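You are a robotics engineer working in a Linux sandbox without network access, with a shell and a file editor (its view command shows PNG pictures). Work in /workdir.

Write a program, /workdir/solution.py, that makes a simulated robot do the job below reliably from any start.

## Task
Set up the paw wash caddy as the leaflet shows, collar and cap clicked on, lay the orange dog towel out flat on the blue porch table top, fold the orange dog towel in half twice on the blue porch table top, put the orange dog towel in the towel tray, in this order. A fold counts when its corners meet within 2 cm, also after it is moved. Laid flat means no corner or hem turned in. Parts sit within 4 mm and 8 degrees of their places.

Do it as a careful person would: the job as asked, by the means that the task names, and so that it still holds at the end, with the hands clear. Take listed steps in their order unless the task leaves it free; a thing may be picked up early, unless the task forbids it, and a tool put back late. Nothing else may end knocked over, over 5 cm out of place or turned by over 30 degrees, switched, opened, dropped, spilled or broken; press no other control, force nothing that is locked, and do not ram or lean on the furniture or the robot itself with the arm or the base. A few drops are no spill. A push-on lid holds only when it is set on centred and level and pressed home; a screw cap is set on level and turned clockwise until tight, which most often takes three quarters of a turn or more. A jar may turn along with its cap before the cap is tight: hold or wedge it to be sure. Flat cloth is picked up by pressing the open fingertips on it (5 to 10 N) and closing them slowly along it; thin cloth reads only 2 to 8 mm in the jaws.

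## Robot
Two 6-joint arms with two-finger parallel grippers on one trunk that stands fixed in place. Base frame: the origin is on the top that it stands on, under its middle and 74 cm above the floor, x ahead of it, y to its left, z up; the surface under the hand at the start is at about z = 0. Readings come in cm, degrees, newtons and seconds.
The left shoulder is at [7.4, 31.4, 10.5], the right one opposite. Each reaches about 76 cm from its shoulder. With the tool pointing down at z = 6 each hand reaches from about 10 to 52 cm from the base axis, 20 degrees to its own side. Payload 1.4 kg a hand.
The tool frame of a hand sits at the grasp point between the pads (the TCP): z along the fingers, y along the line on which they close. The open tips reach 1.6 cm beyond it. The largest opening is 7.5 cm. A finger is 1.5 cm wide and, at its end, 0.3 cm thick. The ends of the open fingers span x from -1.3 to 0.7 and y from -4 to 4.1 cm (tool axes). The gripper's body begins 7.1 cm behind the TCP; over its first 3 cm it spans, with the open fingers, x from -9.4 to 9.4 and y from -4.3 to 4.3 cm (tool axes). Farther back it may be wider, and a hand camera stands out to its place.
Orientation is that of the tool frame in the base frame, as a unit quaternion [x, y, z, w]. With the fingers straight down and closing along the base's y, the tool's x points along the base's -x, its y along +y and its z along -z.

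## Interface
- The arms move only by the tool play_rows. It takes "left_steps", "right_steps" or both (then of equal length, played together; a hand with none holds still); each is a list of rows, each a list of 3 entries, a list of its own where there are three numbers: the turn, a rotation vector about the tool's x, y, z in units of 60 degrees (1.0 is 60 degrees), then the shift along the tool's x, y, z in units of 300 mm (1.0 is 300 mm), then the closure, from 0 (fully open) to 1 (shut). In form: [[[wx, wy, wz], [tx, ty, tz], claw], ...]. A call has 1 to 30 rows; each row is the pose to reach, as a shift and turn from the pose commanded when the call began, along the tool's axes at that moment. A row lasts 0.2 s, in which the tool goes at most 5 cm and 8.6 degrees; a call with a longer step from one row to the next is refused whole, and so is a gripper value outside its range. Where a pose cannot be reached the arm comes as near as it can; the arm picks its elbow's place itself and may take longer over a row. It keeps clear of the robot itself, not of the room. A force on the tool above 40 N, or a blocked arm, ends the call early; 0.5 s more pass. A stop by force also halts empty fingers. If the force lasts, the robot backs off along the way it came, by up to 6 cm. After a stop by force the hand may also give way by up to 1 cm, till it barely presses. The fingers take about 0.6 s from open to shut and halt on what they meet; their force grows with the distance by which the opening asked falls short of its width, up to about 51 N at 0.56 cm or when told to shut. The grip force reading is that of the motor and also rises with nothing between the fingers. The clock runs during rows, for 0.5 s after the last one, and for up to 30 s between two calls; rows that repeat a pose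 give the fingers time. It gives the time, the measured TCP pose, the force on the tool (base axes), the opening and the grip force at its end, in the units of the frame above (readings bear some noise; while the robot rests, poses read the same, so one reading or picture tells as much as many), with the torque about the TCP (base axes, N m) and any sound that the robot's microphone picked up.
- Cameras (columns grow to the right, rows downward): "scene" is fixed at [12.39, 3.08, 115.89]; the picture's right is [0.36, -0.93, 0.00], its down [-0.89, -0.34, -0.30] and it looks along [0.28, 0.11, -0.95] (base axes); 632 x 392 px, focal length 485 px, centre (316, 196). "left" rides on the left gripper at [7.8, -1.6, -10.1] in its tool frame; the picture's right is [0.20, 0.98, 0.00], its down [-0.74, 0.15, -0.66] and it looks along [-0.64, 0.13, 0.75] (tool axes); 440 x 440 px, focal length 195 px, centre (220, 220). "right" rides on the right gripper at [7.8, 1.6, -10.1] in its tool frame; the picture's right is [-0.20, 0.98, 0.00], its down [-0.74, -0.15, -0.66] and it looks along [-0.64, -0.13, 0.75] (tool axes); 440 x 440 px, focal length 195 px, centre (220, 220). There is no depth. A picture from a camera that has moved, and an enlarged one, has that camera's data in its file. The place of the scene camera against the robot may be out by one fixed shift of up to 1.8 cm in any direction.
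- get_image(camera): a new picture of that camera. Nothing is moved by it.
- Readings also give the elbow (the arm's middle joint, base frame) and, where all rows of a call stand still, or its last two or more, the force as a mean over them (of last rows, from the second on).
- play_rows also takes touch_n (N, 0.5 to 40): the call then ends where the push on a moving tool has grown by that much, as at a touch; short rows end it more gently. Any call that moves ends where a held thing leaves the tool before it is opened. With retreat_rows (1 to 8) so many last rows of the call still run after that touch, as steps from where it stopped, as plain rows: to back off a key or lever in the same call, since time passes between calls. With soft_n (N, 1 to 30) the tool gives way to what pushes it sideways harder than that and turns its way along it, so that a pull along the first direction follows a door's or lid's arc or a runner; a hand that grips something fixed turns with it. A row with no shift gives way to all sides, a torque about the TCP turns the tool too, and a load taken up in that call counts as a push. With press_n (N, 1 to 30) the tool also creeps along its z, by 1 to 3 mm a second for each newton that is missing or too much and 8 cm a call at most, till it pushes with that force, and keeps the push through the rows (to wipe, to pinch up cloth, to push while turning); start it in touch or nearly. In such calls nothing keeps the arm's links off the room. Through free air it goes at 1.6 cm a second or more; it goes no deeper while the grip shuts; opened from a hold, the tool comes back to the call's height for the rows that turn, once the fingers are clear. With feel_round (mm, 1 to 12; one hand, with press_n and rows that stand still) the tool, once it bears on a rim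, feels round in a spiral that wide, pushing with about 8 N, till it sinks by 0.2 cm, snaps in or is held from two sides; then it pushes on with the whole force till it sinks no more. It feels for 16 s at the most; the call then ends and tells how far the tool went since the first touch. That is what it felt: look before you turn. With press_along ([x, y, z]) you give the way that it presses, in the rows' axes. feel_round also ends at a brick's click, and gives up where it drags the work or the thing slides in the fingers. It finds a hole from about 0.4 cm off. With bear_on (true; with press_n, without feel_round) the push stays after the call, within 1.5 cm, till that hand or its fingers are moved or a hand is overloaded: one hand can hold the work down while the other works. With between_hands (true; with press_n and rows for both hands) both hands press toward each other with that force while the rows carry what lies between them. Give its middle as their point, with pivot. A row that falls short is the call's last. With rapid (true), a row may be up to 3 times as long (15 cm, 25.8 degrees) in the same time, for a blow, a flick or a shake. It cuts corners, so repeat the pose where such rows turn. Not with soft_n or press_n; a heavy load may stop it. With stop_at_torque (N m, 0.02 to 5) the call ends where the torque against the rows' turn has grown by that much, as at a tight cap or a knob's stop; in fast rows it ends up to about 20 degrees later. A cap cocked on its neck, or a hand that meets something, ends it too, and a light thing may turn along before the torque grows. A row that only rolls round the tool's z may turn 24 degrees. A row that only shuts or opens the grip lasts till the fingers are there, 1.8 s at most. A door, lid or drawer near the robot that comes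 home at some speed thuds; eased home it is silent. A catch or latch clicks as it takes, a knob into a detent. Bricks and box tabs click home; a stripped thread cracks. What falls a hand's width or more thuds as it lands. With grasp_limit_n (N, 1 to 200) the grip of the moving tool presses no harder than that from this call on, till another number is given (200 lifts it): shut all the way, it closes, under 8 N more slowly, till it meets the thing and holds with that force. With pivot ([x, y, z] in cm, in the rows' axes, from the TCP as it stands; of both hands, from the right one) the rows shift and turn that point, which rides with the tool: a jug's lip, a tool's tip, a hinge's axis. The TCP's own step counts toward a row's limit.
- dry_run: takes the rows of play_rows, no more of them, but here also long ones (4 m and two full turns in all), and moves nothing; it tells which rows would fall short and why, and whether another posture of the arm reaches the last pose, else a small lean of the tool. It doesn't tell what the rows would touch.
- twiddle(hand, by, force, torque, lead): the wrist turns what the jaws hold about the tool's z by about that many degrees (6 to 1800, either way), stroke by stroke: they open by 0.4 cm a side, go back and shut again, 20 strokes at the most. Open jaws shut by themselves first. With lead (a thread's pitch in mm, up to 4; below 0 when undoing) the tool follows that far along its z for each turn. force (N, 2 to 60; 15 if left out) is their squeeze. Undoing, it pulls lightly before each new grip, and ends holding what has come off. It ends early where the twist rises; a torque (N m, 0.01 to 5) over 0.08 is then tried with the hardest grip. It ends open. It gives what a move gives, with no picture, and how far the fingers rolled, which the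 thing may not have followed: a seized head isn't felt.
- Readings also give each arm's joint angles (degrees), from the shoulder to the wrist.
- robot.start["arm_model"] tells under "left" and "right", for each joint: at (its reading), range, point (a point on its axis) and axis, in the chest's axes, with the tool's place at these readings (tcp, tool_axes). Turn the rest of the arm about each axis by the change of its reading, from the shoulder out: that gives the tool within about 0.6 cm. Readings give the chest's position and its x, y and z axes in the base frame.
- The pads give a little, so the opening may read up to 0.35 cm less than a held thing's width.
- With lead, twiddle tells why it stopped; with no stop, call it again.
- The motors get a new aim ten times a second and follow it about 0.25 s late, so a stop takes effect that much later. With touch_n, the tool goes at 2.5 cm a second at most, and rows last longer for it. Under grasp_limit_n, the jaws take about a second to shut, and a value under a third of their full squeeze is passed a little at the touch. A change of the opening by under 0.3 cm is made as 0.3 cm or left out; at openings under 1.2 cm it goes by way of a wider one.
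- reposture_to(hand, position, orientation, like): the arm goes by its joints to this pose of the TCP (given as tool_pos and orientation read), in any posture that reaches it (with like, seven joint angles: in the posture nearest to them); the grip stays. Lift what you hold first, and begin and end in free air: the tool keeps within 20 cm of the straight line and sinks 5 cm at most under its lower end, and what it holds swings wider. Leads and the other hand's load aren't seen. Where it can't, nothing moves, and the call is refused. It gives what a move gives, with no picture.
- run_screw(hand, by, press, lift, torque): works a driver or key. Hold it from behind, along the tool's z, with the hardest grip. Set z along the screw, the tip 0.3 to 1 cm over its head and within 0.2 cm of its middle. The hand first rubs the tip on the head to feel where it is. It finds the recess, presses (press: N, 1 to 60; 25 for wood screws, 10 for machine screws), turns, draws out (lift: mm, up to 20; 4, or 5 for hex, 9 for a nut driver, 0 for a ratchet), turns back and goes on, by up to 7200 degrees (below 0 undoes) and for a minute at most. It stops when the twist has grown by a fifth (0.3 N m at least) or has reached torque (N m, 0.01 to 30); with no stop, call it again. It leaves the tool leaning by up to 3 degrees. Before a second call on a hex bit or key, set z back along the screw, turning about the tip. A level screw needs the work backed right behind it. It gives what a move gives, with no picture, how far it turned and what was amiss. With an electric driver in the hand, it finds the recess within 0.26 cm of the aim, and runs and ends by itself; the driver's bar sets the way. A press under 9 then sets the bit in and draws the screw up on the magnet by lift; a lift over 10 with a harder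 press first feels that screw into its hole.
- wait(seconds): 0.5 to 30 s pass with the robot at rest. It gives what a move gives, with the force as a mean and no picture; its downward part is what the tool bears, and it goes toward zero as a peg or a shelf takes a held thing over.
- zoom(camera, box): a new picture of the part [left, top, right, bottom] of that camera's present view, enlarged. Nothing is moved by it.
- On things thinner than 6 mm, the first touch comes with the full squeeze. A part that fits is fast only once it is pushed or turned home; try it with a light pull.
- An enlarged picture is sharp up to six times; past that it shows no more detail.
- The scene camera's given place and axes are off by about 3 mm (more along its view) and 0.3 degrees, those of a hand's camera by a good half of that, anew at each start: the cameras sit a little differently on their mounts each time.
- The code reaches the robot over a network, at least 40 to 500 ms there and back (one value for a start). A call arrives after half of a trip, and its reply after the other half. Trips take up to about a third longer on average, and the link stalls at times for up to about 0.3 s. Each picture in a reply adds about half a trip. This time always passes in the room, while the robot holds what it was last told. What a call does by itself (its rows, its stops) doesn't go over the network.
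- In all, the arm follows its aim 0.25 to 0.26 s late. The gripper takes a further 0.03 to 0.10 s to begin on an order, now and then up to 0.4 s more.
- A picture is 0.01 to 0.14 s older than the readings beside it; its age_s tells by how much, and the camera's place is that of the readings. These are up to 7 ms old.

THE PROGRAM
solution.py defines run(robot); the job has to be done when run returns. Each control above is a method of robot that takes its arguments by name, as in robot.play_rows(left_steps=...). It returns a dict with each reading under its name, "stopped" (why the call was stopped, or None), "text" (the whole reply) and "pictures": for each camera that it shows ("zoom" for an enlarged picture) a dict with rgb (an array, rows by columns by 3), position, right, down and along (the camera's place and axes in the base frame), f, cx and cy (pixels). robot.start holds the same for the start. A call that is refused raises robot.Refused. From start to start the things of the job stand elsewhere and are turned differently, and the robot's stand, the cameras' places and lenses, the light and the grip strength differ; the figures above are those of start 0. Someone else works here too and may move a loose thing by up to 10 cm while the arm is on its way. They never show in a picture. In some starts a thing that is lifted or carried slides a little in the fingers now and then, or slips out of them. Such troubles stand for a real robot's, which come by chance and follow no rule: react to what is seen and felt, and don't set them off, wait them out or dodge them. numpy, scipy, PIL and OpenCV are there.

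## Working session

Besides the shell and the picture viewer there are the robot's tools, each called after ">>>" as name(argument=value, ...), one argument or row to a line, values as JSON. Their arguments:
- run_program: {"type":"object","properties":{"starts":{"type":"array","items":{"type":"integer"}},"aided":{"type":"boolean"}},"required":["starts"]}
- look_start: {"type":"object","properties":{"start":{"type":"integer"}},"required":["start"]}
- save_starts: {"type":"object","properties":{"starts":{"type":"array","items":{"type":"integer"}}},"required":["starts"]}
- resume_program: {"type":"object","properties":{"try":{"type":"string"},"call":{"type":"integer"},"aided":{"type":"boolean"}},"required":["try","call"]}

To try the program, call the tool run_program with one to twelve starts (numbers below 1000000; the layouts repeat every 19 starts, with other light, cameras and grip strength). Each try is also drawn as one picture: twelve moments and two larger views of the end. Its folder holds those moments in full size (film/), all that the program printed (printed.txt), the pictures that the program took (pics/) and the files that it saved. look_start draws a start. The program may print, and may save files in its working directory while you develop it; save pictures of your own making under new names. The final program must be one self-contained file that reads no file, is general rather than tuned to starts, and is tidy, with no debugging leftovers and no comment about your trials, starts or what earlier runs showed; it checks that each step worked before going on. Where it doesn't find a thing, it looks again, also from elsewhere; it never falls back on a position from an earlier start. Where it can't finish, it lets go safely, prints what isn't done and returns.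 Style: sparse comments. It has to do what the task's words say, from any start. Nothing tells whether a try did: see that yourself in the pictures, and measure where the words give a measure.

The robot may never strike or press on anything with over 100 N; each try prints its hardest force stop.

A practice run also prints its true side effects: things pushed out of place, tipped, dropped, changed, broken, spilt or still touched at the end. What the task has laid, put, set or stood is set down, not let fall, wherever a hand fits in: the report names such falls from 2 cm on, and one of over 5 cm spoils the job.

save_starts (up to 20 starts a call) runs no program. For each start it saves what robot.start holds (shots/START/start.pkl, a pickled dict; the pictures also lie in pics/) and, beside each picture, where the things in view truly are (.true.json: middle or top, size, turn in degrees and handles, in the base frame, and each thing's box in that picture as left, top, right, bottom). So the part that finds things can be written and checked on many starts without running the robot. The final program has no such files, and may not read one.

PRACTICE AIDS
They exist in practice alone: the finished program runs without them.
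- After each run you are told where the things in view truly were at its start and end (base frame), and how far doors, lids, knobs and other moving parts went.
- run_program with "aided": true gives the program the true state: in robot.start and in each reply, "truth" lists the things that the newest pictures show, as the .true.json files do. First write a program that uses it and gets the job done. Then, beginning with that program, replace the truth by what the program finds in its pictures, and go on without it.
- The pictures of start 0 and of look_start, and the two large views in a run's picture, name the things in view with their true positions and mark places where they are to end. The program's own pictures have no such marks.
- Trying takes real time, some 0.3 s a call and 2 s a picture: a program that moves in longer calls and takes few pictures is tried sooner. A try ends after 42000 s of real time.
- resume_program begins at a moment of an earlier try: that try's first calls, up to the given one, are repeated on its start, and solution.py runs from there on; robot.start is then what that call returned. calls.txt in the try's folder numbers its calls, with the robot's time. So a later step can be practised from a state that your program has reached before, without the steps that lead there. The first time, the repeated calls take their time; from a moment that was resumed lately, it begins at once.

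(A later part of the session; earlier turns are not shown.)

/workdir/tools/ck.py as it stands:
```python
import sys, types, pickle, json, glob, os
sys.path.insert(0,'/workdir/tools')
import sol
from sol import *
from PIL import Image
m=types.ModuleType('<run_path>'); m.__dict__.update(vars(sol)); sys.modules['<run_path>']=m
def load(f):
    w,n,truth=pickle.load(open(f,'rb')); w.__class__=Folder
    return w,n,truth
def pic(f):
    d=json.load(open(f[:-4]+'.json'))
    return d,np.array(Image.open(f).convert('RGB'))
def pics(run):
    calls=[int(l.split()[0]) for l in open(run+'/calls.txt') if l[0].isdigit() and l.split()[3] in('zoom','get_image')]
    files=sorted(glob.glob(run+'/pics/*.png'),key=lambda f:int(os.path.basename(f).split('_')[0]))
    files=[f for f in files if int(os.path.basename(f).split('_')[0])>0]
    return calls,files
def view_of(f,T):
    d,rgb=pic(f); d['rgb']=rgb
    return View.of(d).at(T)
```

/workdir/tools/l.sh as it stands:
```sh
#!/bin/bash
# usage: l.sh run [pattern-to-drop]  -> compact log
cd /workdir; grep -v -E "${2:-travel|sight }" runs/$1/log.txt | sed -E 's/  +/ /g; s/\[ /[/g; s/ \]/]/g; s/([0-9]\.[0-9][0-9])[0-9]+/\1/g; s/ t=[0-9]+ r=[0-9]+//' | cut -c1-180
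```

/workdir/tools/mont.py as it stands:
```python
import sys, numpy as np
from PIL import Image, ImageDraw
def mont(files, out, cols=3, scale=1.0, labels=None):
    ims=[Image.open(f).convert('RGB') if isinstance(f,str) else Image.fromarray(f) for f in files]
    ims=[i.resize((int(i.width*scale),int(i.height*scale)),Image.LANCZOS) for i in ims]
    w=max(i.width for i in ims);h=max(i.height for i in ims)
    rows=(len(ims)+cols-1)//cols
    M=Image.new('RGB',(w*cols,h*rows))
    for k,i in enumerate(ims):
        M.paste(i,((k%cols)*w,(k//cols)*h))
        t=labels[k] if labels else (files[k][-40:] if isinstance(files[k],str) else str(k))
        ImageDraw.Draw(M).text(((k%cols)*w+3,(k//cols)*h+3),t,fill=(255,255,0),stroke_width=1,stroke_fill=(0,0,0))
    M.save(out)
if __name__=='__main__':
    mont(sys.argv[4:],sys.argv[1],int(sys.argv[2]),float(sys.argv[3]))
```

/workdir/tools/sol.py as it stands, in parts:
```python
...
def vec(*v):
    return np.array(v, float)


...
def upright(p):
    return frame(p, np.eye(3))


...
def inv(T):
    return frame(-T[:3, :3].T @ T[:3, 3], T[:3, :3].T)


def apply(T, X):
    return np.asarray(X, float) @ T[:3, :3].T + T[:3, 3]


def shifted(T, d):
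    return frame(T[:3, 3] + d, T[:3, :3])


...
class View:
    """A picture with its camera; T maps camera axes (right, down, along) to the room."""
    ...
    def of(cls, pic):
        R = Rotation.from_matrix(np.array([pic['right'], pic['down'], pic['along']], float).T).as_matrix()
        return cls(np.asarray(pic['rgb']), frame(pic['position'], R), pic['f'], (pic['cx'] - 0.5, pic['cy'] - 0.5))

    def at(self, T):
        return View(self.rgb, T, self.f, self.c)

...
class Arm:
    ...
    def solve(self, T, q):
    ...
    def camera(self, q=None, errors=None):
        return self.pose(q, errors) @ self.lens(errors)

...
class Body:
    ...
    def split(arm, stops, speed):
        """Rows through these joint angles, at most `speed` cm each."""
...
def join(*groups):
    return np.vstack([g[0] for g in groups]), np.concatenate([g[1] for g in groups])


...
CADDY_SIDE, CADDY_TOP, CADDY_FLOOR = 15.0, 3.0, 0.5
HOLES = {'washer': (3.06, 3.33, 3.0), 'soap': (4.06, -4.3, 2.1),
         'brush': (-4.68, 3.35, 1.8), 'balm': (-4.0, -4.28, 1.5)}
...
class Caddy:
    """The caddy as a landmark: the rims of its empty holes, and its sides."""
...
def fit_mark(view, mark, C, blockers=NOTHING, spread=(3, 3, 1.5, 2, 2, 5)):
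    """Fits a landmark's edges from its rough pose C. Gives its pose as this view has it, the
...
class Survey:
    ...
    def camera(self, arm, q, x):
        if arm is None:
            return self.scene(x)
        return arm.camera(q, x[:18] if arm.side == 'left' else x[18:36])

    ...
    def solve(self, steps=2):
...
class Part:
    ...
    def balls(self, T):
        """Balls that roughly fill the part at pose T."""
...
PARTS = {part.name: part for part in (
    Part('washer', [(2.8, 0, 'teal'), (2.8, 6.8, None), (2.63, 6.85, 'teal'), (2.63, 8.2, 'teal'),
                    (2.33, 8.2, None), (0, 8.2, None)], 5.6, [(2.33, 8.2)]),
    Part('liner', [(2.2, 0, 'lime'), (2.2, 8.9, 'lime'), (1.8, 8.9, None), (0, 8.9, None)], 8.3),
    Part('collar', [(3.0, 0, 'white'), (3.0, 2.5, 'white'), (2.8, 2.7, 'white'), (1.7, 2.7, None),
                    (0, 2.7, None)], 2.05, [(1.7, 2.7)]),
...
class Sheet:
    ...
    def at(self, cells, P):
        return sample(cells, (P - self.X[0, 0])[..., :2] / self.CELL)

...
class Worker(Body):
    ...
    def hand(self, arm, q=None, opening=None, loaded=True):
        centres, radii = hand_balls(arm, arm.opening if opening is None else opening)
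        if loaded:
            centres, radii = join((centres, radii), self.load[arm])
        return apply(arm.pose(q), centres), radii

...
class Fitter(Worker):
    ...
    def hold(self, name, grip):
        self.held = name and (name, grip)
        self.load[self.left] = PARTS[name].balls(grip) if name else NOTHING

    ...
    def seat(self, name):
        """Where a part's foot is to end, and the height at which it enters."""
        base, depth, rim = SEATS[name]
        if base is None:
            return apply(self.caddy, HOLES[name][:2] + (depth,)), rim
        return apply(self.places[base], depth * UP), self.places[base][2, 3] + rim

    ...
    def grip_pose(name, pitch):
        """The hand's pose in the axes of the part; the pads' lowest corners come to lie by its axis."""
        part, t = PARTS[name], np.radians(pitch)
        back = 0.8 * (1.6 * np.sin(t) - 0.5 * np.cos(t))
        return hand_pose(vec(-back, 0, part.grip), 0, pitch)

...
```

```bash
cd /workdir && python3 tools/mont.py v/a.png 4 0.8 runs/043_start55/d0236_caddy.jpg runs/043_start55/d0239_caddy.jpg runs/043_start55/d0200_caddy.jpg runs/043_start49/d0060_caddy.jpg runs/043_start54/d0066_caddy.jpg runs/043_start54/d0069_held_washer.jpg runs/043_start51/d0294_failed.jpg runs/043_start51/d0295_failed.jpg 2>&1 | tail -1; cat src/d_caddy.py | sed -n 1,112p; cat src/c_edges.py
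```

```text
FileNotFoundError: [Errno 2] No such file or directory: 'runs/043_start51/d0294_failed.jpg'
CADDY_SIDE, CADDY_TOP, CADDY_FLOOR = 15.0, 3.0, 0.5
HOLES = {'washer': (3.06, 3.33, 3.0), 'soap': (4.06, -4.3, 2.1),
         'brush': (-4.68, 3.35, 1.8), 'balm': (-4.0, -4.28, 1.5)}


def flat_pose(x):
    return frame([x[0], x[1], 0], turn([0, 0, np.radians(x[2])]))


class Caddy:
    """The caddy as a landmark: the rims of its empty holes, and its sides."""
    name, half = 'caddy', (CADDY_SIDE / 2, CADDY_SIDE / 2)

    def __init__(self, filled):
        self.filled = filled

    def edges(self, eye):
        """Edge points, their outward ways, and which of them surely rise in tone that way."""
        rims = [ring(r, CADDY_TOP, 48, (x, y)) for name, (x, y, r) in HOLES.items() if name not in self.filled]
        P, N = (np.vstack(a) for a in zip(sides(self.half, 0.5, CADDY_TOP), *rims))
        if not rims:
            P[((eye - P) * N).sum(1) > 0, 2] = 0.05
        return P, N, (np.arange(len(P)) >= 96) | (not rims)

    @staticmethod
    def tone(rgb):
        return rgb.mean(-1)

    @staticmethod
    def ratio(rgb):
        return np.log(rgb + 12).mean(-1)


class Tray:
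    """The tray as a landmark: its outline against the blue top."""
    name, half = 'tray', (14.0, 10.0)

    def edges(self, eye):
        P, N = sides(self.half, 2.0, CADDY_TOP - 0.08)
        P[((eye - P) * N).sum(1) > 0, 2] = 0.3
        return P, N, np.ones(len(P), bool)

    @staticmethod
    def tone(rgb):
        return rgb[..., 2] - rgb[..., 0]

    @staticmethod
    def ratio(rgb):
        return np.log((rgb[..., 2] + 12) / (rgb[..., 0] + 12))


def sides(half, short, z):
    """Points along the sides of a rectangle, and their outward ways."""
    P, N = [], []
    for k, n in enumerate((vec(1, 0, 0), vec(0, 1, 0), vec(-1, 0, 0), vec(0, -1, 0))):
        along = np.linspace(-1, 1, 24) * (half[1 - k % 2] - short)
        P, N = P + [n * half[k % 2] + np.outer(along, np.cross(UP, n)) + z * UP], N + [np.tile(n, (24, 1))]
    return np.vstack(P), np.vstack(N)


def search_mark(view, mark, around, reach, yaws, step):
    """The place near `around` where the landmark's edges show best, and a score up to 1."""
    n, pad = int(reach / step), int((np.hypot(*mark.half) + 8) / step)
    line = np.arange(-n - pad, n + pad + 1) * step
    X, Y = np.meshgrid(around[0] + line, around[1] + line, indexing='ij')
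    uv = view.project(np.stack([X, Y, 0 * X + CADDY_TOP], -1))
    tone = np.where(view.inside(uv), sample(mark.ratio(blurred(view.rgb)), uv), np.nan)
    best, eye = (-1, None), view.eye - [around[0], around[1], 0]
    for yaw in yaws:
        T = flat_pose([0, 0, yaw])
        P, N, sure = mark.edges(apply(inv(T), eye))
        keep = sure & (np.arange(len(P)) % 3 == 0)
        P, N = apply(T, P[keep]), apply(T, N[keep])
        P += (eye - P) * ((CADDY_TOP - P[:, 2]) / (eye[2] - P[:, 2]))[:, None]
        inner, outer = (np.clip(np.rint((P + d * N)[:, :2] / step).astype(int) + pad, 0, 2 * pad)
                        for d in vec(-1, 1) * mark.half[0] / 15)
        score = 0
        for (a, b), (c, d) in zip(inner, outer):
            rise = tone[c:c + 2 * n + 1, d:d + 2 * n + 1] - tone[a:a + 2 * n + 1, b:b + 2 * n + 1]
            score = score + np.nan_to_num(np.clip(rise, -0.5, 0.6)) / (0.6 * len(P))
        i, j = np.unravel_index(score.argmax(), score.shape)
        if score[i, j] > best[0]:
            best = (score[i, j], vec(X[i + pad, 0], Y[0, j + pad], yaw))
    return best[1], best[0]


def fit_mark(view, mark, C, blockers=NOTHING, spread=(3, 3, 1.5, 2, 2, 5)):
    """Fits a landmark's edges from its rough pose C. Gives its pose as this view has it, the
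    information of that pose (about its own axes) and the share of edge that matched."""
    P, N, sure = mark.edges(apply(inv(C), view.eye))
    W = apply(C, P)
    keep = view.inside(view.project(W), 4) & ~hidden(view, W, blockers)
    P, N, sure = P[keep], N[keep], sure[keep]
    if sure.sum() < 24:
        return C, np.zeros((6, 6)), 0.0
    img = mark.tone(blurred(view.rgb))
    scale = view.f / np.linalg.norm(C[:3, 3] - view.eye)
    x, prior = np.zeros(6), np.diag(1 / vec(*spread) ** 2)

    def strength(inner, outer):
        return np.where(sure[:, None], outer - inner, np.abs(outer - inner))

    def residual(x):
        return ((view.project(apply(C @ twist(x * DEG6), P)) - found) * n).sum(1) / max(0.4, 0.15 * reach * scale)

    for reach in (0.11 * mark.half[0], 0.065 * mark.half[0], 0.04 * mark.half[0], 0.027 * mark.half[0]):
        T = C @ twist(x * DEG6)
        u, n = edge_normals(view, apply(T, P), np.cross(N, UP) @ T[:3, :3].T, N @ T[:3, :3].T)
        found, power = search_edges(img, u, n, max(2.0, reach * scale), strength)
        x, H = fit_steps(residual, x, (power > 3) * np.where(sure, 1.0, 0.3 * (reach < 0.4)), prior)
    return C @ twist(x * DEG6), H / 12, ((np.abs(residual(x)) < 2.5) & (power > 3))[sure].mean()

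def ring(radius, z=0.0, n=48, centre=(0, 0)):
    """Points of a level circle, and their outward normals."""
    a = np.linspace(0, 2 * np.pi, n, endpoint=False)
    out = np.stack([np.cos(a), np.sin(a), 0 * a], 1)
    return out * radius + [centre[0], centre[1], z], out


def blurred(rgb, blur=0.8):
    return cv2.GaussianBlur(rgb.astype(np.float32), (0, 0), blur)


def hidden(view, X, balls):
    """Which of the points X lie behind one of the balls, as the camera sees them."""
    centres, radii = balls
    if not len(centres):
        return np.zeros(len(X), bool)
    d, c = X - view.eye, centres - view.eye
    far = np.linalg.norm(d, axis=1)
    along = (d / far[:, None]) @ c.T
    miss2 = (c ** 2).sum(1) - along ** 2
    return ((miss2 < radii ** 2) & (along > radii) & (along < far[:, None])).any(1)


def join(*groups):
    return np.vstack([g[0] for g in groups]), np.concatenate([g[1] for g in groups])


NOTHING = (np.zeros((0, 3)), np.zeros(0))


def edge_normals(view, P, tangent, outward):
    u = view.project(P)
    t = view.project(P + 0.01 * tangent) - u
    n = unit(np.stack([-t[:, 1], t[:, 0]], 1))
    return u, n * np.where(((view.project(P + 0.01 * outward) - u) * n).sum(1) < 0, -1, 1)[:, None]


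def search_edges(img, u, n, reach, strength):
    """The best step along each normal. strength(inner, outer) rates the colours on its two sides."""
    pace = max(0.5, reach / 16)
    s = np.arange(-reach - 1.5, reach + 1.51, pace)
    k = max(1, int(round(1.0 / pace)))
    v = sample(img, u[:, None] + n[:, None] * s[None, :, None])
    rate, s = strength(v[:, :-2 * k], v[:, 2 * k:]), s[k:-k]
    best = np.clip((rate * (1 - 0.3 * (s / s[-1]) ** 2)).argmax(1), 1, len(s) - 2)
    a, b, c = (rate[np.arange(len(u)), best + d] for d in (-1, 0, 1))
    fine = np.clip(0.5 * (a - c) / np.minimum(a - 2 * b + c, -1e-6), -1, 1)
    return u + n * (s[best] + pace * fine)[:, None], b


def fit_steps(residual, x, weight, prior, steps=3):
    """Robust Gauss-Newton; residual(x) is in units of its noise, prior is an information matrix about 0."""
    for _ in range(steps):
        r = residual(x)
        J = np.stack([(residual(x + 1e-3 * e) - r) / 1e-3 for e in np.eye(len(x))], 1)
        w = weight / (1 + r ** 2 / 4) ** 2
        H = J.T @ (J * w[:, None])
        x = x - np.linalg.solve(H + prior, J.T @ (w * r) + prior @ x)
    return x, H
```

View /workdir/v/a.png

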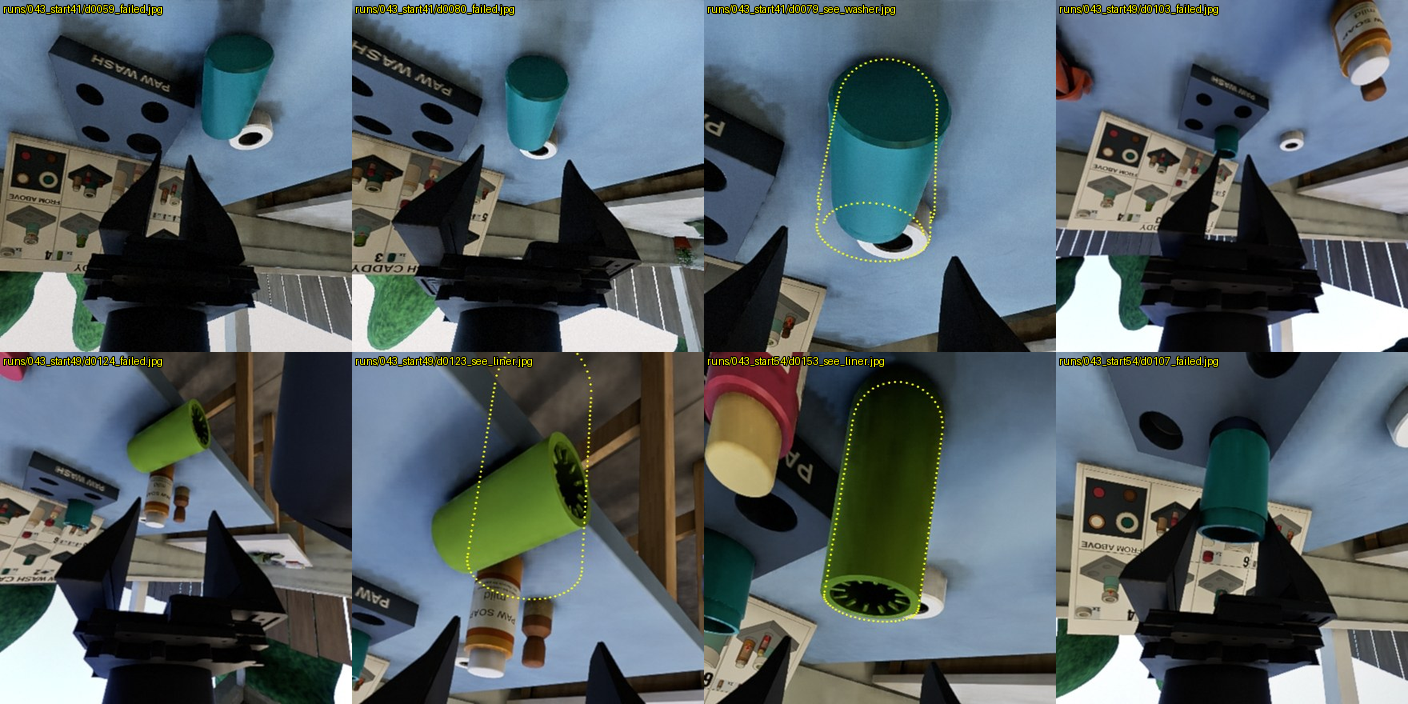

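```bash
cd /workdir && python3 tools/mont.py v/a.png 4 0.8 runs/043_start55/d0236_caddy.jpg runs/043_start55/d0239_caddy.jpg runs/043_start55/d0200_caddy.jpg runs/043_start49/d0060_caddy.jpg runs/043_start54/d0066_caddy.jpg runs/043_start54/d0069_held_washer.jpg runs/043_start51/d0295_failed.jpg $(ls runs/043_start51/d029[0-3]*jpg | head -1) 2>&1 | tail -1;  tools/l.sh 043_start51 'travel|sight |scan|find|held' | grep -A16 -B12 "FAILED cap" | cut -c1-110
```

```text
[280] seat [-0.01 -0.18 0.09] 0.81
[280] hover [-0.26 0.13 0.62] [-5.19 0.4]
[283] seat [-0.06 -0.16 0.07] 0.82
[283] hover [-0.11 -0.01 0.9] [-4.99 0.68]
[284] in [0.28 0.05 0.] [-5.71 0.55] [0.43 1.43 0.52 -0.03 0.54 0.43]
[285] in [0.96 -0.01 -0.07] [-3.07 0.4] [0.39 2.41 0.04 1.73 -0.72 0.07]
[286] entered? [0.96 -0.01 -0.07] [-3.28 0.44]
[290] seat [-0.11 -0.17 0.06] 0.87
[290] hover [-0.1 -0.08 0.88] [-5.03 0.57]
[291] in [0.16 0.07 0.04] [-5.4 0.6] [0.03 1.56 0.62 -0.46 0.48 0.61]
[292] in [0.91 -0.04 -0.02] [-2.89 0.33] [0.08 2.46 0.28 1.36 -0.42 0.37]
[293] entered? [0.9 -0.04 -0.02] [-2.77 0.33]
[294] FAILED cap the cap does not go in
[298] moved? caddy 0.85
[301] seat [0.04 0.05 0.18] 0.85
[304] seat [-0.11 -0.16 0.07] 0.85
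[304] hover [-0.13 0.31 0.95] [-4.24 0.62]
[307] seat [-0.09 -0.15 0.06] 0.76
[307] hover [-0.03 -0.01 0.6] [-5.05 0.41]
[308] in [0.16 -0.01 0.02] [-5.24 0.74] [0.14 1.22 0.59 -0.4 -0.12 0.83]
[309] in [1.01 0.02 -0.05] [-3.3 0.17] [0.09 2.43 -0.17 2.05 -0.01 0.73]
[310] entered? [1.01 0.01 -0.04] [-3.36 0.19]
[314] seat [-0.1 -0.14 0.03] 0.82
[314] hover [-0.15 -0.1 1.02] [-4.73 0.72]
[317] seat [-0.09 -0.13 0.05] 0.86
[317] hover [-0.18 0.01 0.82] [-4.9 0.49]
[318] in [0.38 0.03 0.06] [-5.65 0.58] [0.17 1.28 0.95 -0.46 0.39 0.59]
[319] in [0.99 0.1 -0.03] [-3.41 0.34] [0.2 2.78 -0.32 2.05 -0.75 -0.21]
[320] entered? [0.97 0.1 -0.03] [-3.21 0.32]
```

View /workdir/v/a.png

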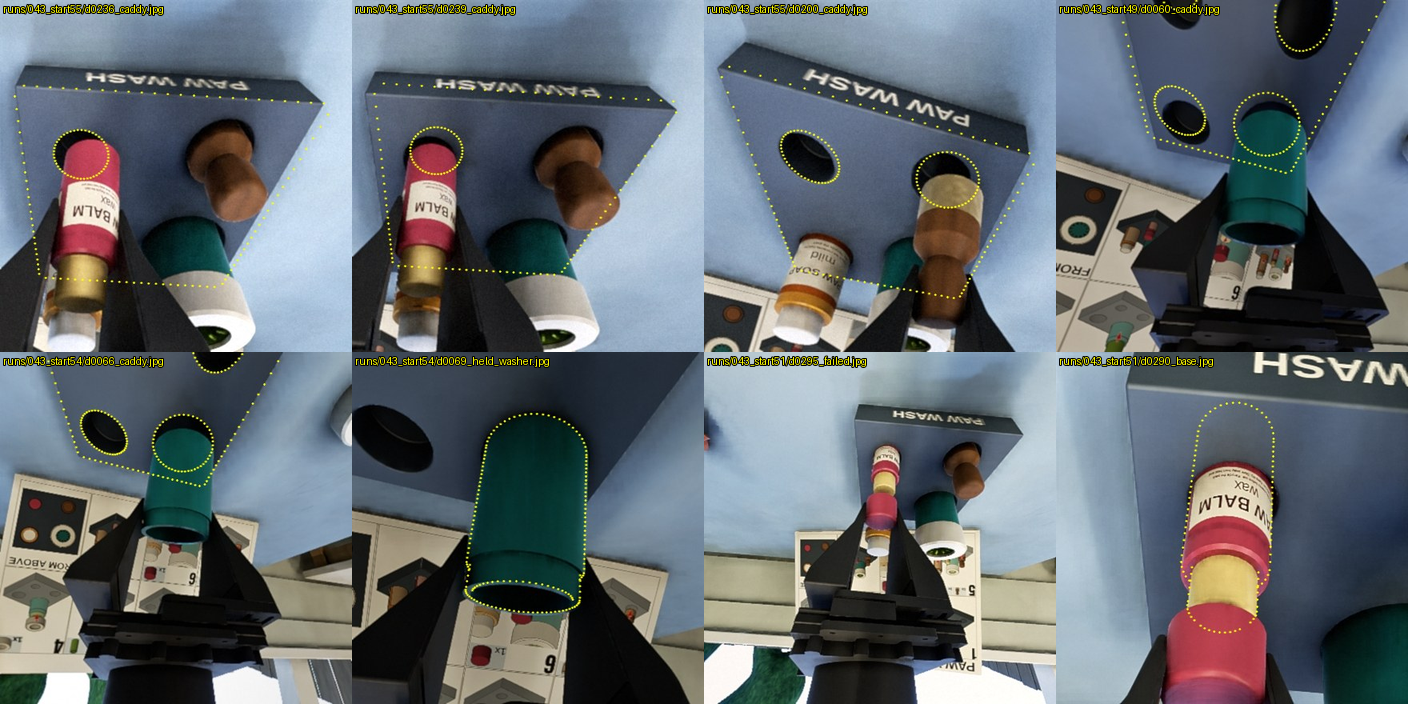

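```bash
cd /workdir && cat > /tmp/t11.py <<'E'
import re,glob,numpy as np,collections
np.set_printoptions(suppress=True,precision=2,linewidth=200)
num=lambda s:[float(x) for x in re.findall(r'-?\d+\.?\d*(?:e-?\d+)?',s)]
D=collections.defaultdict(list)
for f in sorted(glob.glob('/workdir/runs/038_start*/log.txt')+glob.glob('/workdir/runs/043_start*/log.txt')):
    L=[l.split('] ',1)[1] for l in open(f) if l.startswith('[')]
    tries=0; seats=[]; wants=[]; force=0
    for l in L:
        if l.startswith('entered?'): tries+=1
        if l.startswith('seat '): seats.append(num(l))
        if l.startswith('press '): force=num(l)[0]
        if 'want' in l: k=num(l); wants.append(k[2]-k[-1])
        if l.startswith('SEATED'):
            k=num(l); name=l.split()[1]
            D[name].append([tries,force,'snap' in l,wants[0],wants[-1],*k[:3],np.hypot(k[3],k[4]),k[5],*seats[-1][:3],min(s[3] for s in seats)])
            tries=0; seats=[]; wants=[]; force=0
print('tries force snap short1 short2 dx dy dz tilt matched seatx seaty seatz minmatch')
for n,r in D.items():
    r=np.array(r,float); print(n,len(r),r[:,0].astype(int)); print('  min',r.min(0)); print('  med',np.median(r,0)); print('  max',r.max(0))
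E
python3 /tmp/t11.py; grep -h "\] see " runs/038_*/log.txt runs/043_*/log.txt | awk '{print $5, $(NF-1), $NF}' | sort -k2 -n | awk '$2<0.56' | uniq -c | tr '\n' ';'
```

```text
tries force snap short1 short2 dx dy dz tilt matched seatx seaty seatz minmatch
washer 19 [1 1 1 1 2 1 1 1 1 1 1 1 1 1 1 1 1 8 1]
  min [ 1.    0.    0.   -0.13 -0.13 -0.5  -0.2  -0.03  0.18  0.63 -0.65 -0.15  0.17  0.12]
  med [ 1.    0.    0.    0.12  0.12 -0.1   0.09  0.17  1.21  0.69 -0.2   0.01  0.25  0.94]
  max [8.   0.   0.   0.17 0.17 0.28 0.19 0.38 2.44 0.96 0.58 0.31 0.52 0.98]
liner 17 [1 1 1 1 1 1 1 1 1 1 1 1 1 1 1 1 1]
  min [ 1.    0.    0.    0.24  0.24 -0.5  -0.28 -0.07  0.06  0.5  -0.17 -0.24 -0.03  0.43]
  med [ 1.    0.    0.    0.52  0.52 -0.13 -0.13  0.24  0.28  0.64  0.1  -0.05  0.15  0.58]
  max [1.   0.   0.   0.71 0.71 0.44 0.07 0.4  1.48 0.7  0.3  0.15 0.21 0.89]
collar 17 [1 1 2 1 1 1 1 2 2 1 1 1 1 1 1 4 1]
  min [ 1.    4.    1.    0.53  0.22 -0.15 -0.17 -0.65  0.07  0.36 -0.35 -0.21  0.    0.49]
  med [ 1.   12.    1.    0.62  0.37  0.13 -0.06  0.35  0.27  0.97 -0.07 -0.07  0.05  0.68]
  max [ 4.   20.    1.    0.79  0.45  0.67  0.08  0.43  1.68  1.    0.44  0.11  0.2   0.86]
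soap 17 [1 1 1 1 1 1 1 1 1 1 1 1 1 1 1 1 1]
  min [ 1.    0.    0.    0.04  0.04 -0.53 -0.21 -0.14  0.07  0.54 -0.28 -0.13  0.04  0.65]
  med [ 1.    0.    0.    0.37  0.37 -0.22 -0.03  0.24  0.38  0.74 -0.16 -0.08  0.18  0.89]
  max [1.   0.   0.   0.55 0.55 0.52 0.17 0.51 2.19 0.85 0.07 0.21 0.35 0.94]
brush 17 [1 1 1 1 1 1 1 1 1 1 1 1 1 1 1 1 1]
  min [ 1.    0.    0.    0.25  0.25 -0.56 -0.4   0.33  0.33  0.74 -0.31 -0.46  0.03  0.22]
  med [ 1.    0.    0.    0.34  0.34 -0.04 -0.02  0.42  1.07  0.88 -0.15 -0.02  0.08  0.88]
  max [1.   0.   0.   0.43 0.43 0.49 0.07 0.57 2.1  1.   0.4  0.12 0.25 0.99]
balm 17 [1 1 1 1 1 1 1 1 1 1 1 1 1 1 1 1 1]
  min [ 1.    0.    0.    0.23  0.23 -0.6  -0.29  0.09  0.01  0.62 -0.28 -0.19 -0.18  0.  ]
  med [ 1.    0.    0.    0.3   0.3  -0.2  -0.17  0.54  0.41  0.93 -0.09 -0.09  0.13  0.94]
  max [1.   0.   0.   0.61 0.61 0.7  0.03 0.62 1.9  0.96 0.25 0.14 0.17 1.  ]
cap 17 [1 4 1 2 1 1 1 4 3 1 1 1 4 8 1 2 1]
  min [ 1.   16.    1.    0.35 -0.01 -0.18 -0.28 -0.46  0.1   0.44 -0.27 -0.29  0.03  0.43]
  med [ 1.   20.    1.    0.56  0.19  0.19 -0.07  0.42  0.18  0.91  0.02 -0.06  0.06  0.71]
  max [ 8.   28.    1.    0.66  0.28  0.47  0.09  0.49  0.42  0.98  0.53  0.09  0.15  0.81]
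      1 cap 0.0 0.0;      1 liner 0.14 0.26;      1 liner 0.14 0.33;      1 liner 0.15 0.24;      1 liner 0.16 0.28;      2 washer 0.23 0.8;      1 washer 0.25 0.79;      1 washer 0.25 0.8;      1 liner 0.38 0.74;      1 liner 0.39 0.73;      1 liner 0.4 0.7;      1 liner 0.4 0.72;      1 balm 0.42 0.83;      1 balm 0.43 0.82;      1 liner 0.43 0.72;      1 soap 0.53 0.65;
```

```bash
cd /workdir && cat > /tmp/t12.py <<'E'
import re,glob,numpy as np,collections
num=lambda s:[float(x) for x in re.findall(r'-?\d+\.?\d*(?:e-?\d+)?',s)]
out=[]
for f in sorted(glob.glob('/workdir/runs/038_start*/log.txt')+glob.glob('/workdir/runs/043_start*/log.txt')):
    L=[l.split('] ',1)[1] for l in open(f) if l.startswith('[')]
    name=None; ins=[]
    for l in L:
        if l.startswith('plan '): name=l.split()[1]
        if l.startswith('hover'): hov=num(l); ins=[]
        if l.startswith('in '): ins.append(num(l)[:4])
        if l.startswith('entered?') and name in('cap','collar'):
            e=num(l); out.append((name,e[2]<-0.6,ins[0][0],'%s %s hov(%5.2f %5.2f %4.2f) in(%5.2f %5.2f %5.2f) end(%5.2f %5.2f %5.2f)'%(name,f.split('/')[-2][9:],*hov[:3],*ins[0][:3],*e[:3])))
for o in sorted(out):
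    if o[0]=='cap' or not o[1]: print(o[3])
E
python3 /tmp/t12.py
```

```text
cap 50 hov(-0.09  0.02 0.65) in( 0.11 -0.05 -0.03) end( 1.10  0.09 -0.07)
cap 51 hov( 0.39  0.16 0.76) in( 0.16  0.03  0.01) end( 0.97  0.02 -0.07)
cap 51 hov(-0.03 -0.01 0.60) in( 0.16 -0.01  0.02) end( 1.01  0.01 -0.04)
cap 51 hov(-0.10 -0.08 0.88) in( 0.16  0.07  0.04) end( 0.90 -0.04 -0.02)
cap 53 hov(-0.12  0.06 0.75) in( 0.16 -0.08  0.02) end( 0.74  0.05  0.07)
cap 51 hov(-0.09  0.04 0.92) in( 0.19  0.06 -0.03) end( 0.88 -0.00 -0.03)
cap 47 hov(-0.00  0.09 0.90) in( 0.20 -0.12  0.03) end( 0.90  0.07 -0.06)
cap 47 hov(-0.14 -0.01 0.74) in( 0.20 -0.03 -0.00) end( 0.95  0.12 -0.01)
cap 43 hov(-0.09  0.10 1.04) in( 0.21  0.07  0.01) end( 0.93  0.06  0.00)
cap 43 hov(-0.13  0.09 0.96) in( 0.21 -0.06  0.05) end( 0.77  0.01  0.09)
cap 50 hov(-0.13 -0.09 0.82) in( 0.21  0.08 -0.07) end( 1.20  0.03 -0.16)
cap 41 hov(-0.17 -0.03 0.99) in( 0.24  0.06  0.10) end( 1.00  0.05  0.07)
cap 51 hov(-0.02  0.08 0.83) in( 0.24  0.11 -0.03) end( 0.71 -0.05 -0.09)
cap 43 hov(-0.15 -0.09 0.73) in( 0.28  0.04  0.05) end( 0.96  0.05  0.05)
cap 50 hov(-0.08  0.02 0.85) in( 0.28 -0.09  0.01) end( 0.97  0.05 -0.00)
cap 51 hov(-0.11 -0.01 0.90) in( 0.28  0.05  0.00) end( 0.96 -0.01 -0.07)
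cap 51 hov(-0.18  0.01 0.82) in( 0.38  0.03  0.06) end( 0.97  0.10 -0.03)
cap 47 hov(-0.10 -0.00 0.93) in( 0.44  0.05  0.06) end( 0.89  0.11 -0.02)
cap 41 hov(-0.01  0.01 0.79) in( 0.45  0.08  0.08) end( 1.06 -0.03  0.06)
cap 41 hov(-0.14 -0.02 0.94) in( 0.45  0.05  0.09) end( 1.02  0.01  0.07)
cap 55 hov(-0.06  0.08 0.81) in(-0.13 -0.04 -0.64) end(-0.06 -0.04 -1.34)
cap 44 hov(-0.07 -0.08 0.88) in(-0.04 -0.09 -0.26) end(-0.09 -0.05 -1.36)
cap 46 hov( 0.07  0.17 0.72) in( 0.02 -0.05 -0.12) end(-0.01  0.06 -1.48)
cap 48 hov(-0.11  0.01 1.00) in( 0.09 -0.04 -0.34) end( 0.05 -0.05 -1.57)
cap 52 hov(-0.26 -0.00 0.82) in( 0.13 -0.03  0.12) end( 0.05 -0.01 -1.36)
cap 44 hov(-0.26  0.00 0.70) in( 0.18  0.01  0.07) end( 0.18 -0.00 -1.30)
cap 53 hov(-0.23  0.07 0.68) in( 0.20 -0.04  0.12) end( 0.22  0.00 -1.31)
cap 42 hov(-0.12  0.01 0.75) in( 0.21  0.08 -0.27) end( 0.14  0.12 -1.53)
cap 46 hov(-0.23  0.02 0.76) in( 0.21  0.03  0.01) end( 0.44 -0.03 -1.20)
cap 45 hov(-0.16 -0.02 0.84) in( 0.22  0.03  0.05) end( 0.21  0.03 -1.36)
cap 38 hov(-0.18  0.01 0.75) in( 0.29  0.14  0.03) end( 0.26  0.02 -1.37)
cap 43 hov(-0.05 -0.01 0.87) in( 0.31  0.05 -0.10) end( 0.28  0.02 -1.41)
cap 51 hov(-0.03  0.04 0.93) in( 0.33  0.04  0.04) end( 0.20 -0.00 -1.40)
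cap 47 hov(-0.17  0.04 0.97) in( 0.34  0.02 -0.06) end( 0.19 -0.04 -1.49)
cap 43 hov( 0.01 -0.00 0.84) in( 0.36  0.03  0.04) end( 0.21 -0.04 -1.39)
cap 50 hov(-0.11 -0.07 0.92) in( 0.37  0.08 -0.04) end( 0.26  0.09 -1.42)
cap 41 hov(-0.18  0.02 0.77) in( 0.48  0.03  0.10) end( 0.55 -0.07 -1.38)
collar 53 hov(-0.01  0.04 2.26) in(-0.03  0.04  0.48) end( 0.34  0.04  0.22)
collar 47 hov(-0.13 -0.02 2.10) in( 0.03  0.13  0.30) end( 0.08 -0.06  0.11)
collar 42 hov(-0.23 -0.04 2.37) in( 0.04  0.01  0.18) end( 0.16  0.14 -0.07)
collar 53 hov(-0.26 -0.02 2.32) in( 0.12 -0.05  0.49) end( 0.49 -0.05  0.22)
collar 43 hov(-0.13 -0.01 2.26) in( 0.21 -0.02  0.37) end( 0.13 -0.05  0.02)
collar 53 hov(-0.26 -0.03 2.48) in( 0.25 -0.03  0.49) end( 0.41  0.02  0.19)
```

```bash
cd /workdir && cat > /tmp/t13.py <<'E'
import sys; sys.path.insert(0,'/workdir/tools')
from ck import *
import re
num=lambda s:[float(x) for x in re.findall(r'-?\d+\.?\d*(?:e-?\d+)?',s)]
cases=[]
for run in sorted(glob.glob('/workdir/runs/043_start*')+glob.glob('/workdir/runs/038_start*')):
    ck=sorted(glob.glob(run+'/ck_both*'))or sorted(glob.glob(run+'/ck_failed*'))
    w=load(ck[0])[0]; arm=w.left
    if 'both' in ck[0]:
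        pass
    calls,files=pics(run); F=dict(zip(calls,files)); filled=[]
    for l in open(run+'/log.txt'):
        if not l.startswith('['): continue
        h,l=l.split('] ',1); n=int(h[1:].split()[0])
        if l.startswith('plan '): name=l.split()[1]; pitch=num(l)[1]
        if l.startswith('SEATED'): filled=filled+[name]
        if l.startswith('seat ') and name in HOLES:
            d,rgb=pic(F[n]); d['rgb']=rgb; v=View.of(d)
            T=v.T@inv(arm.mount); q=arm.solve(T,vec(0,40,70,45,90,0))
            arm.q=q; w.hold(name,inv(w.grip_pose(name,pitch))); arm.opening=PARTS[name].width
            bl=join(w.hand(arm),*[PARTS[k].balls(upright(w.seat(k)[0])) for k in filled if k in HOLES or 'both' in ck[0]])
            cases.append((run[-11:],n,name,list(filled),v.at(arm.camera(q)),w.caddy,bl,num(l)))
pickle.dump(cases,open('/tmp/aims.pkl','wb')); print(len(cases))
E
python3 /tmp/t13.py; cat > /tmp/t14.py <<'E'
import sys; sys.path.insert(0,'/workdir/tools')
from ck import *
import collections
cases=pickle.load(open('/tmp/aims.pkl','rb'))
class C2(Caddy):
    def edges(self,eye):
        P,N,sure=Caddy.edges(self,eye)
        return P,N,sure|(((eye-P)*N).sum(1)<0)
def ev(label,fit):
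    G=collections.defaultdict(list); low=[]
    for run,n,name,filled,view,C,bl,old in cases:
        S,m=fit(view,filled,C,bl); h=HOLES[name][:2]+(CADDY_TOP,)
        G[run,name].append(np.r_[apply(S,h)-apply(C,h),m])
        if m<0.5: low.append((run[-2:],n,round(m,2)))
    sp=np.array([np.abs(np.array(g)[1:,:3]-np.median(np.array(g)[1:,:3],0)).max(0) for g in G.values() if len(g)>2])
    last=np.array([g[-1] for g in G.values()])
    print(label,'low',low,'\n  spread mean',sp.mean(0),'max',sp.max(0),'last mean',last.mean(0),'sd',last.std(0), '54:',G['043_start54','washer'][2])
sp=(0.6,0.6,0.3,0.5,0.5,1)
one=lambda M,sp:lambda v,f,C,bl:fit_mark(v,M(f),C,bl,sp)[::2]
def multi(M,sp):
    def fit(v,f,C,bl):
        return max((fit_mark(v,M(f),shifted(C,d),bl,sp)[::2] for d in 0.6*vec((0,0,0),(1,0,0),(-1,0,0),(0,1,0),(0,-1,0))),key=lambda r:r[1])
    return fit
ev('old',one(Caddy,sp)); ev('sides',one(C2,sp)); ev('multi old',multi(Caddy,sp)); ev('multi sides',multi(C2,sp))
E
time python3 /tmp/t14.py
```

```text
270
old low [('55', 236, np.float64(0.31)), ('55', 239, np.float64(0.29)), ('55', 249, np.float64(0.3)), ('55', 259, np.float64(0.29)), ('55', 266, np.float64(0.29)), ('55', 269, np.float64(0.31)), ('55', 276, np.float64(0.1)), ('55', 279, np.float64(0.22))] 
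  spread mean [0.03 0.03 0.03] max [0.45 0.22 0.54] last mean [-0.11 -0.03  0.17  0.93] sd [0.16 0.12 0.11 0.1 ] 54: [-0.59 -0.13  0.46  0.93]
sides low [('55', 239, np.float64(0.43)), ('55', 249, np.float64(0.29)), ('55', 269, np.float64(0.39))] 
  spread mean [0.03 0.03 0.03] max [0.76 0.22 0.36] last mean [-0.1  -0.03  0.17  0.95] sd [0.17 0.13 0.1  0.04] 54: [-0.56 -0.12  0.48  0.89]
multi old low [('55', 266, np.float64(0.29))] 
  spread mean [0.03 0.03 0.03] max [0.43 0.41 0.25] last mean [-0.11 -0.03  0.17  0.96] sd [0.17 0.13 0.1  0.04] 54: [-0.58 -0.13  0.47  0.94]
multi sides low [] 
  spread mean [0.02 0.03 0.02] max [0.44 0.19 0.25] last mean [-0.1  -0.03  0.17  0.95] sd [0.17 0.13 0.11 0.04] 54: [-0.56 -0.12  0.48  0.92]
real	0m33.193s
user	0m29.927s
sys	0m3.451s
```

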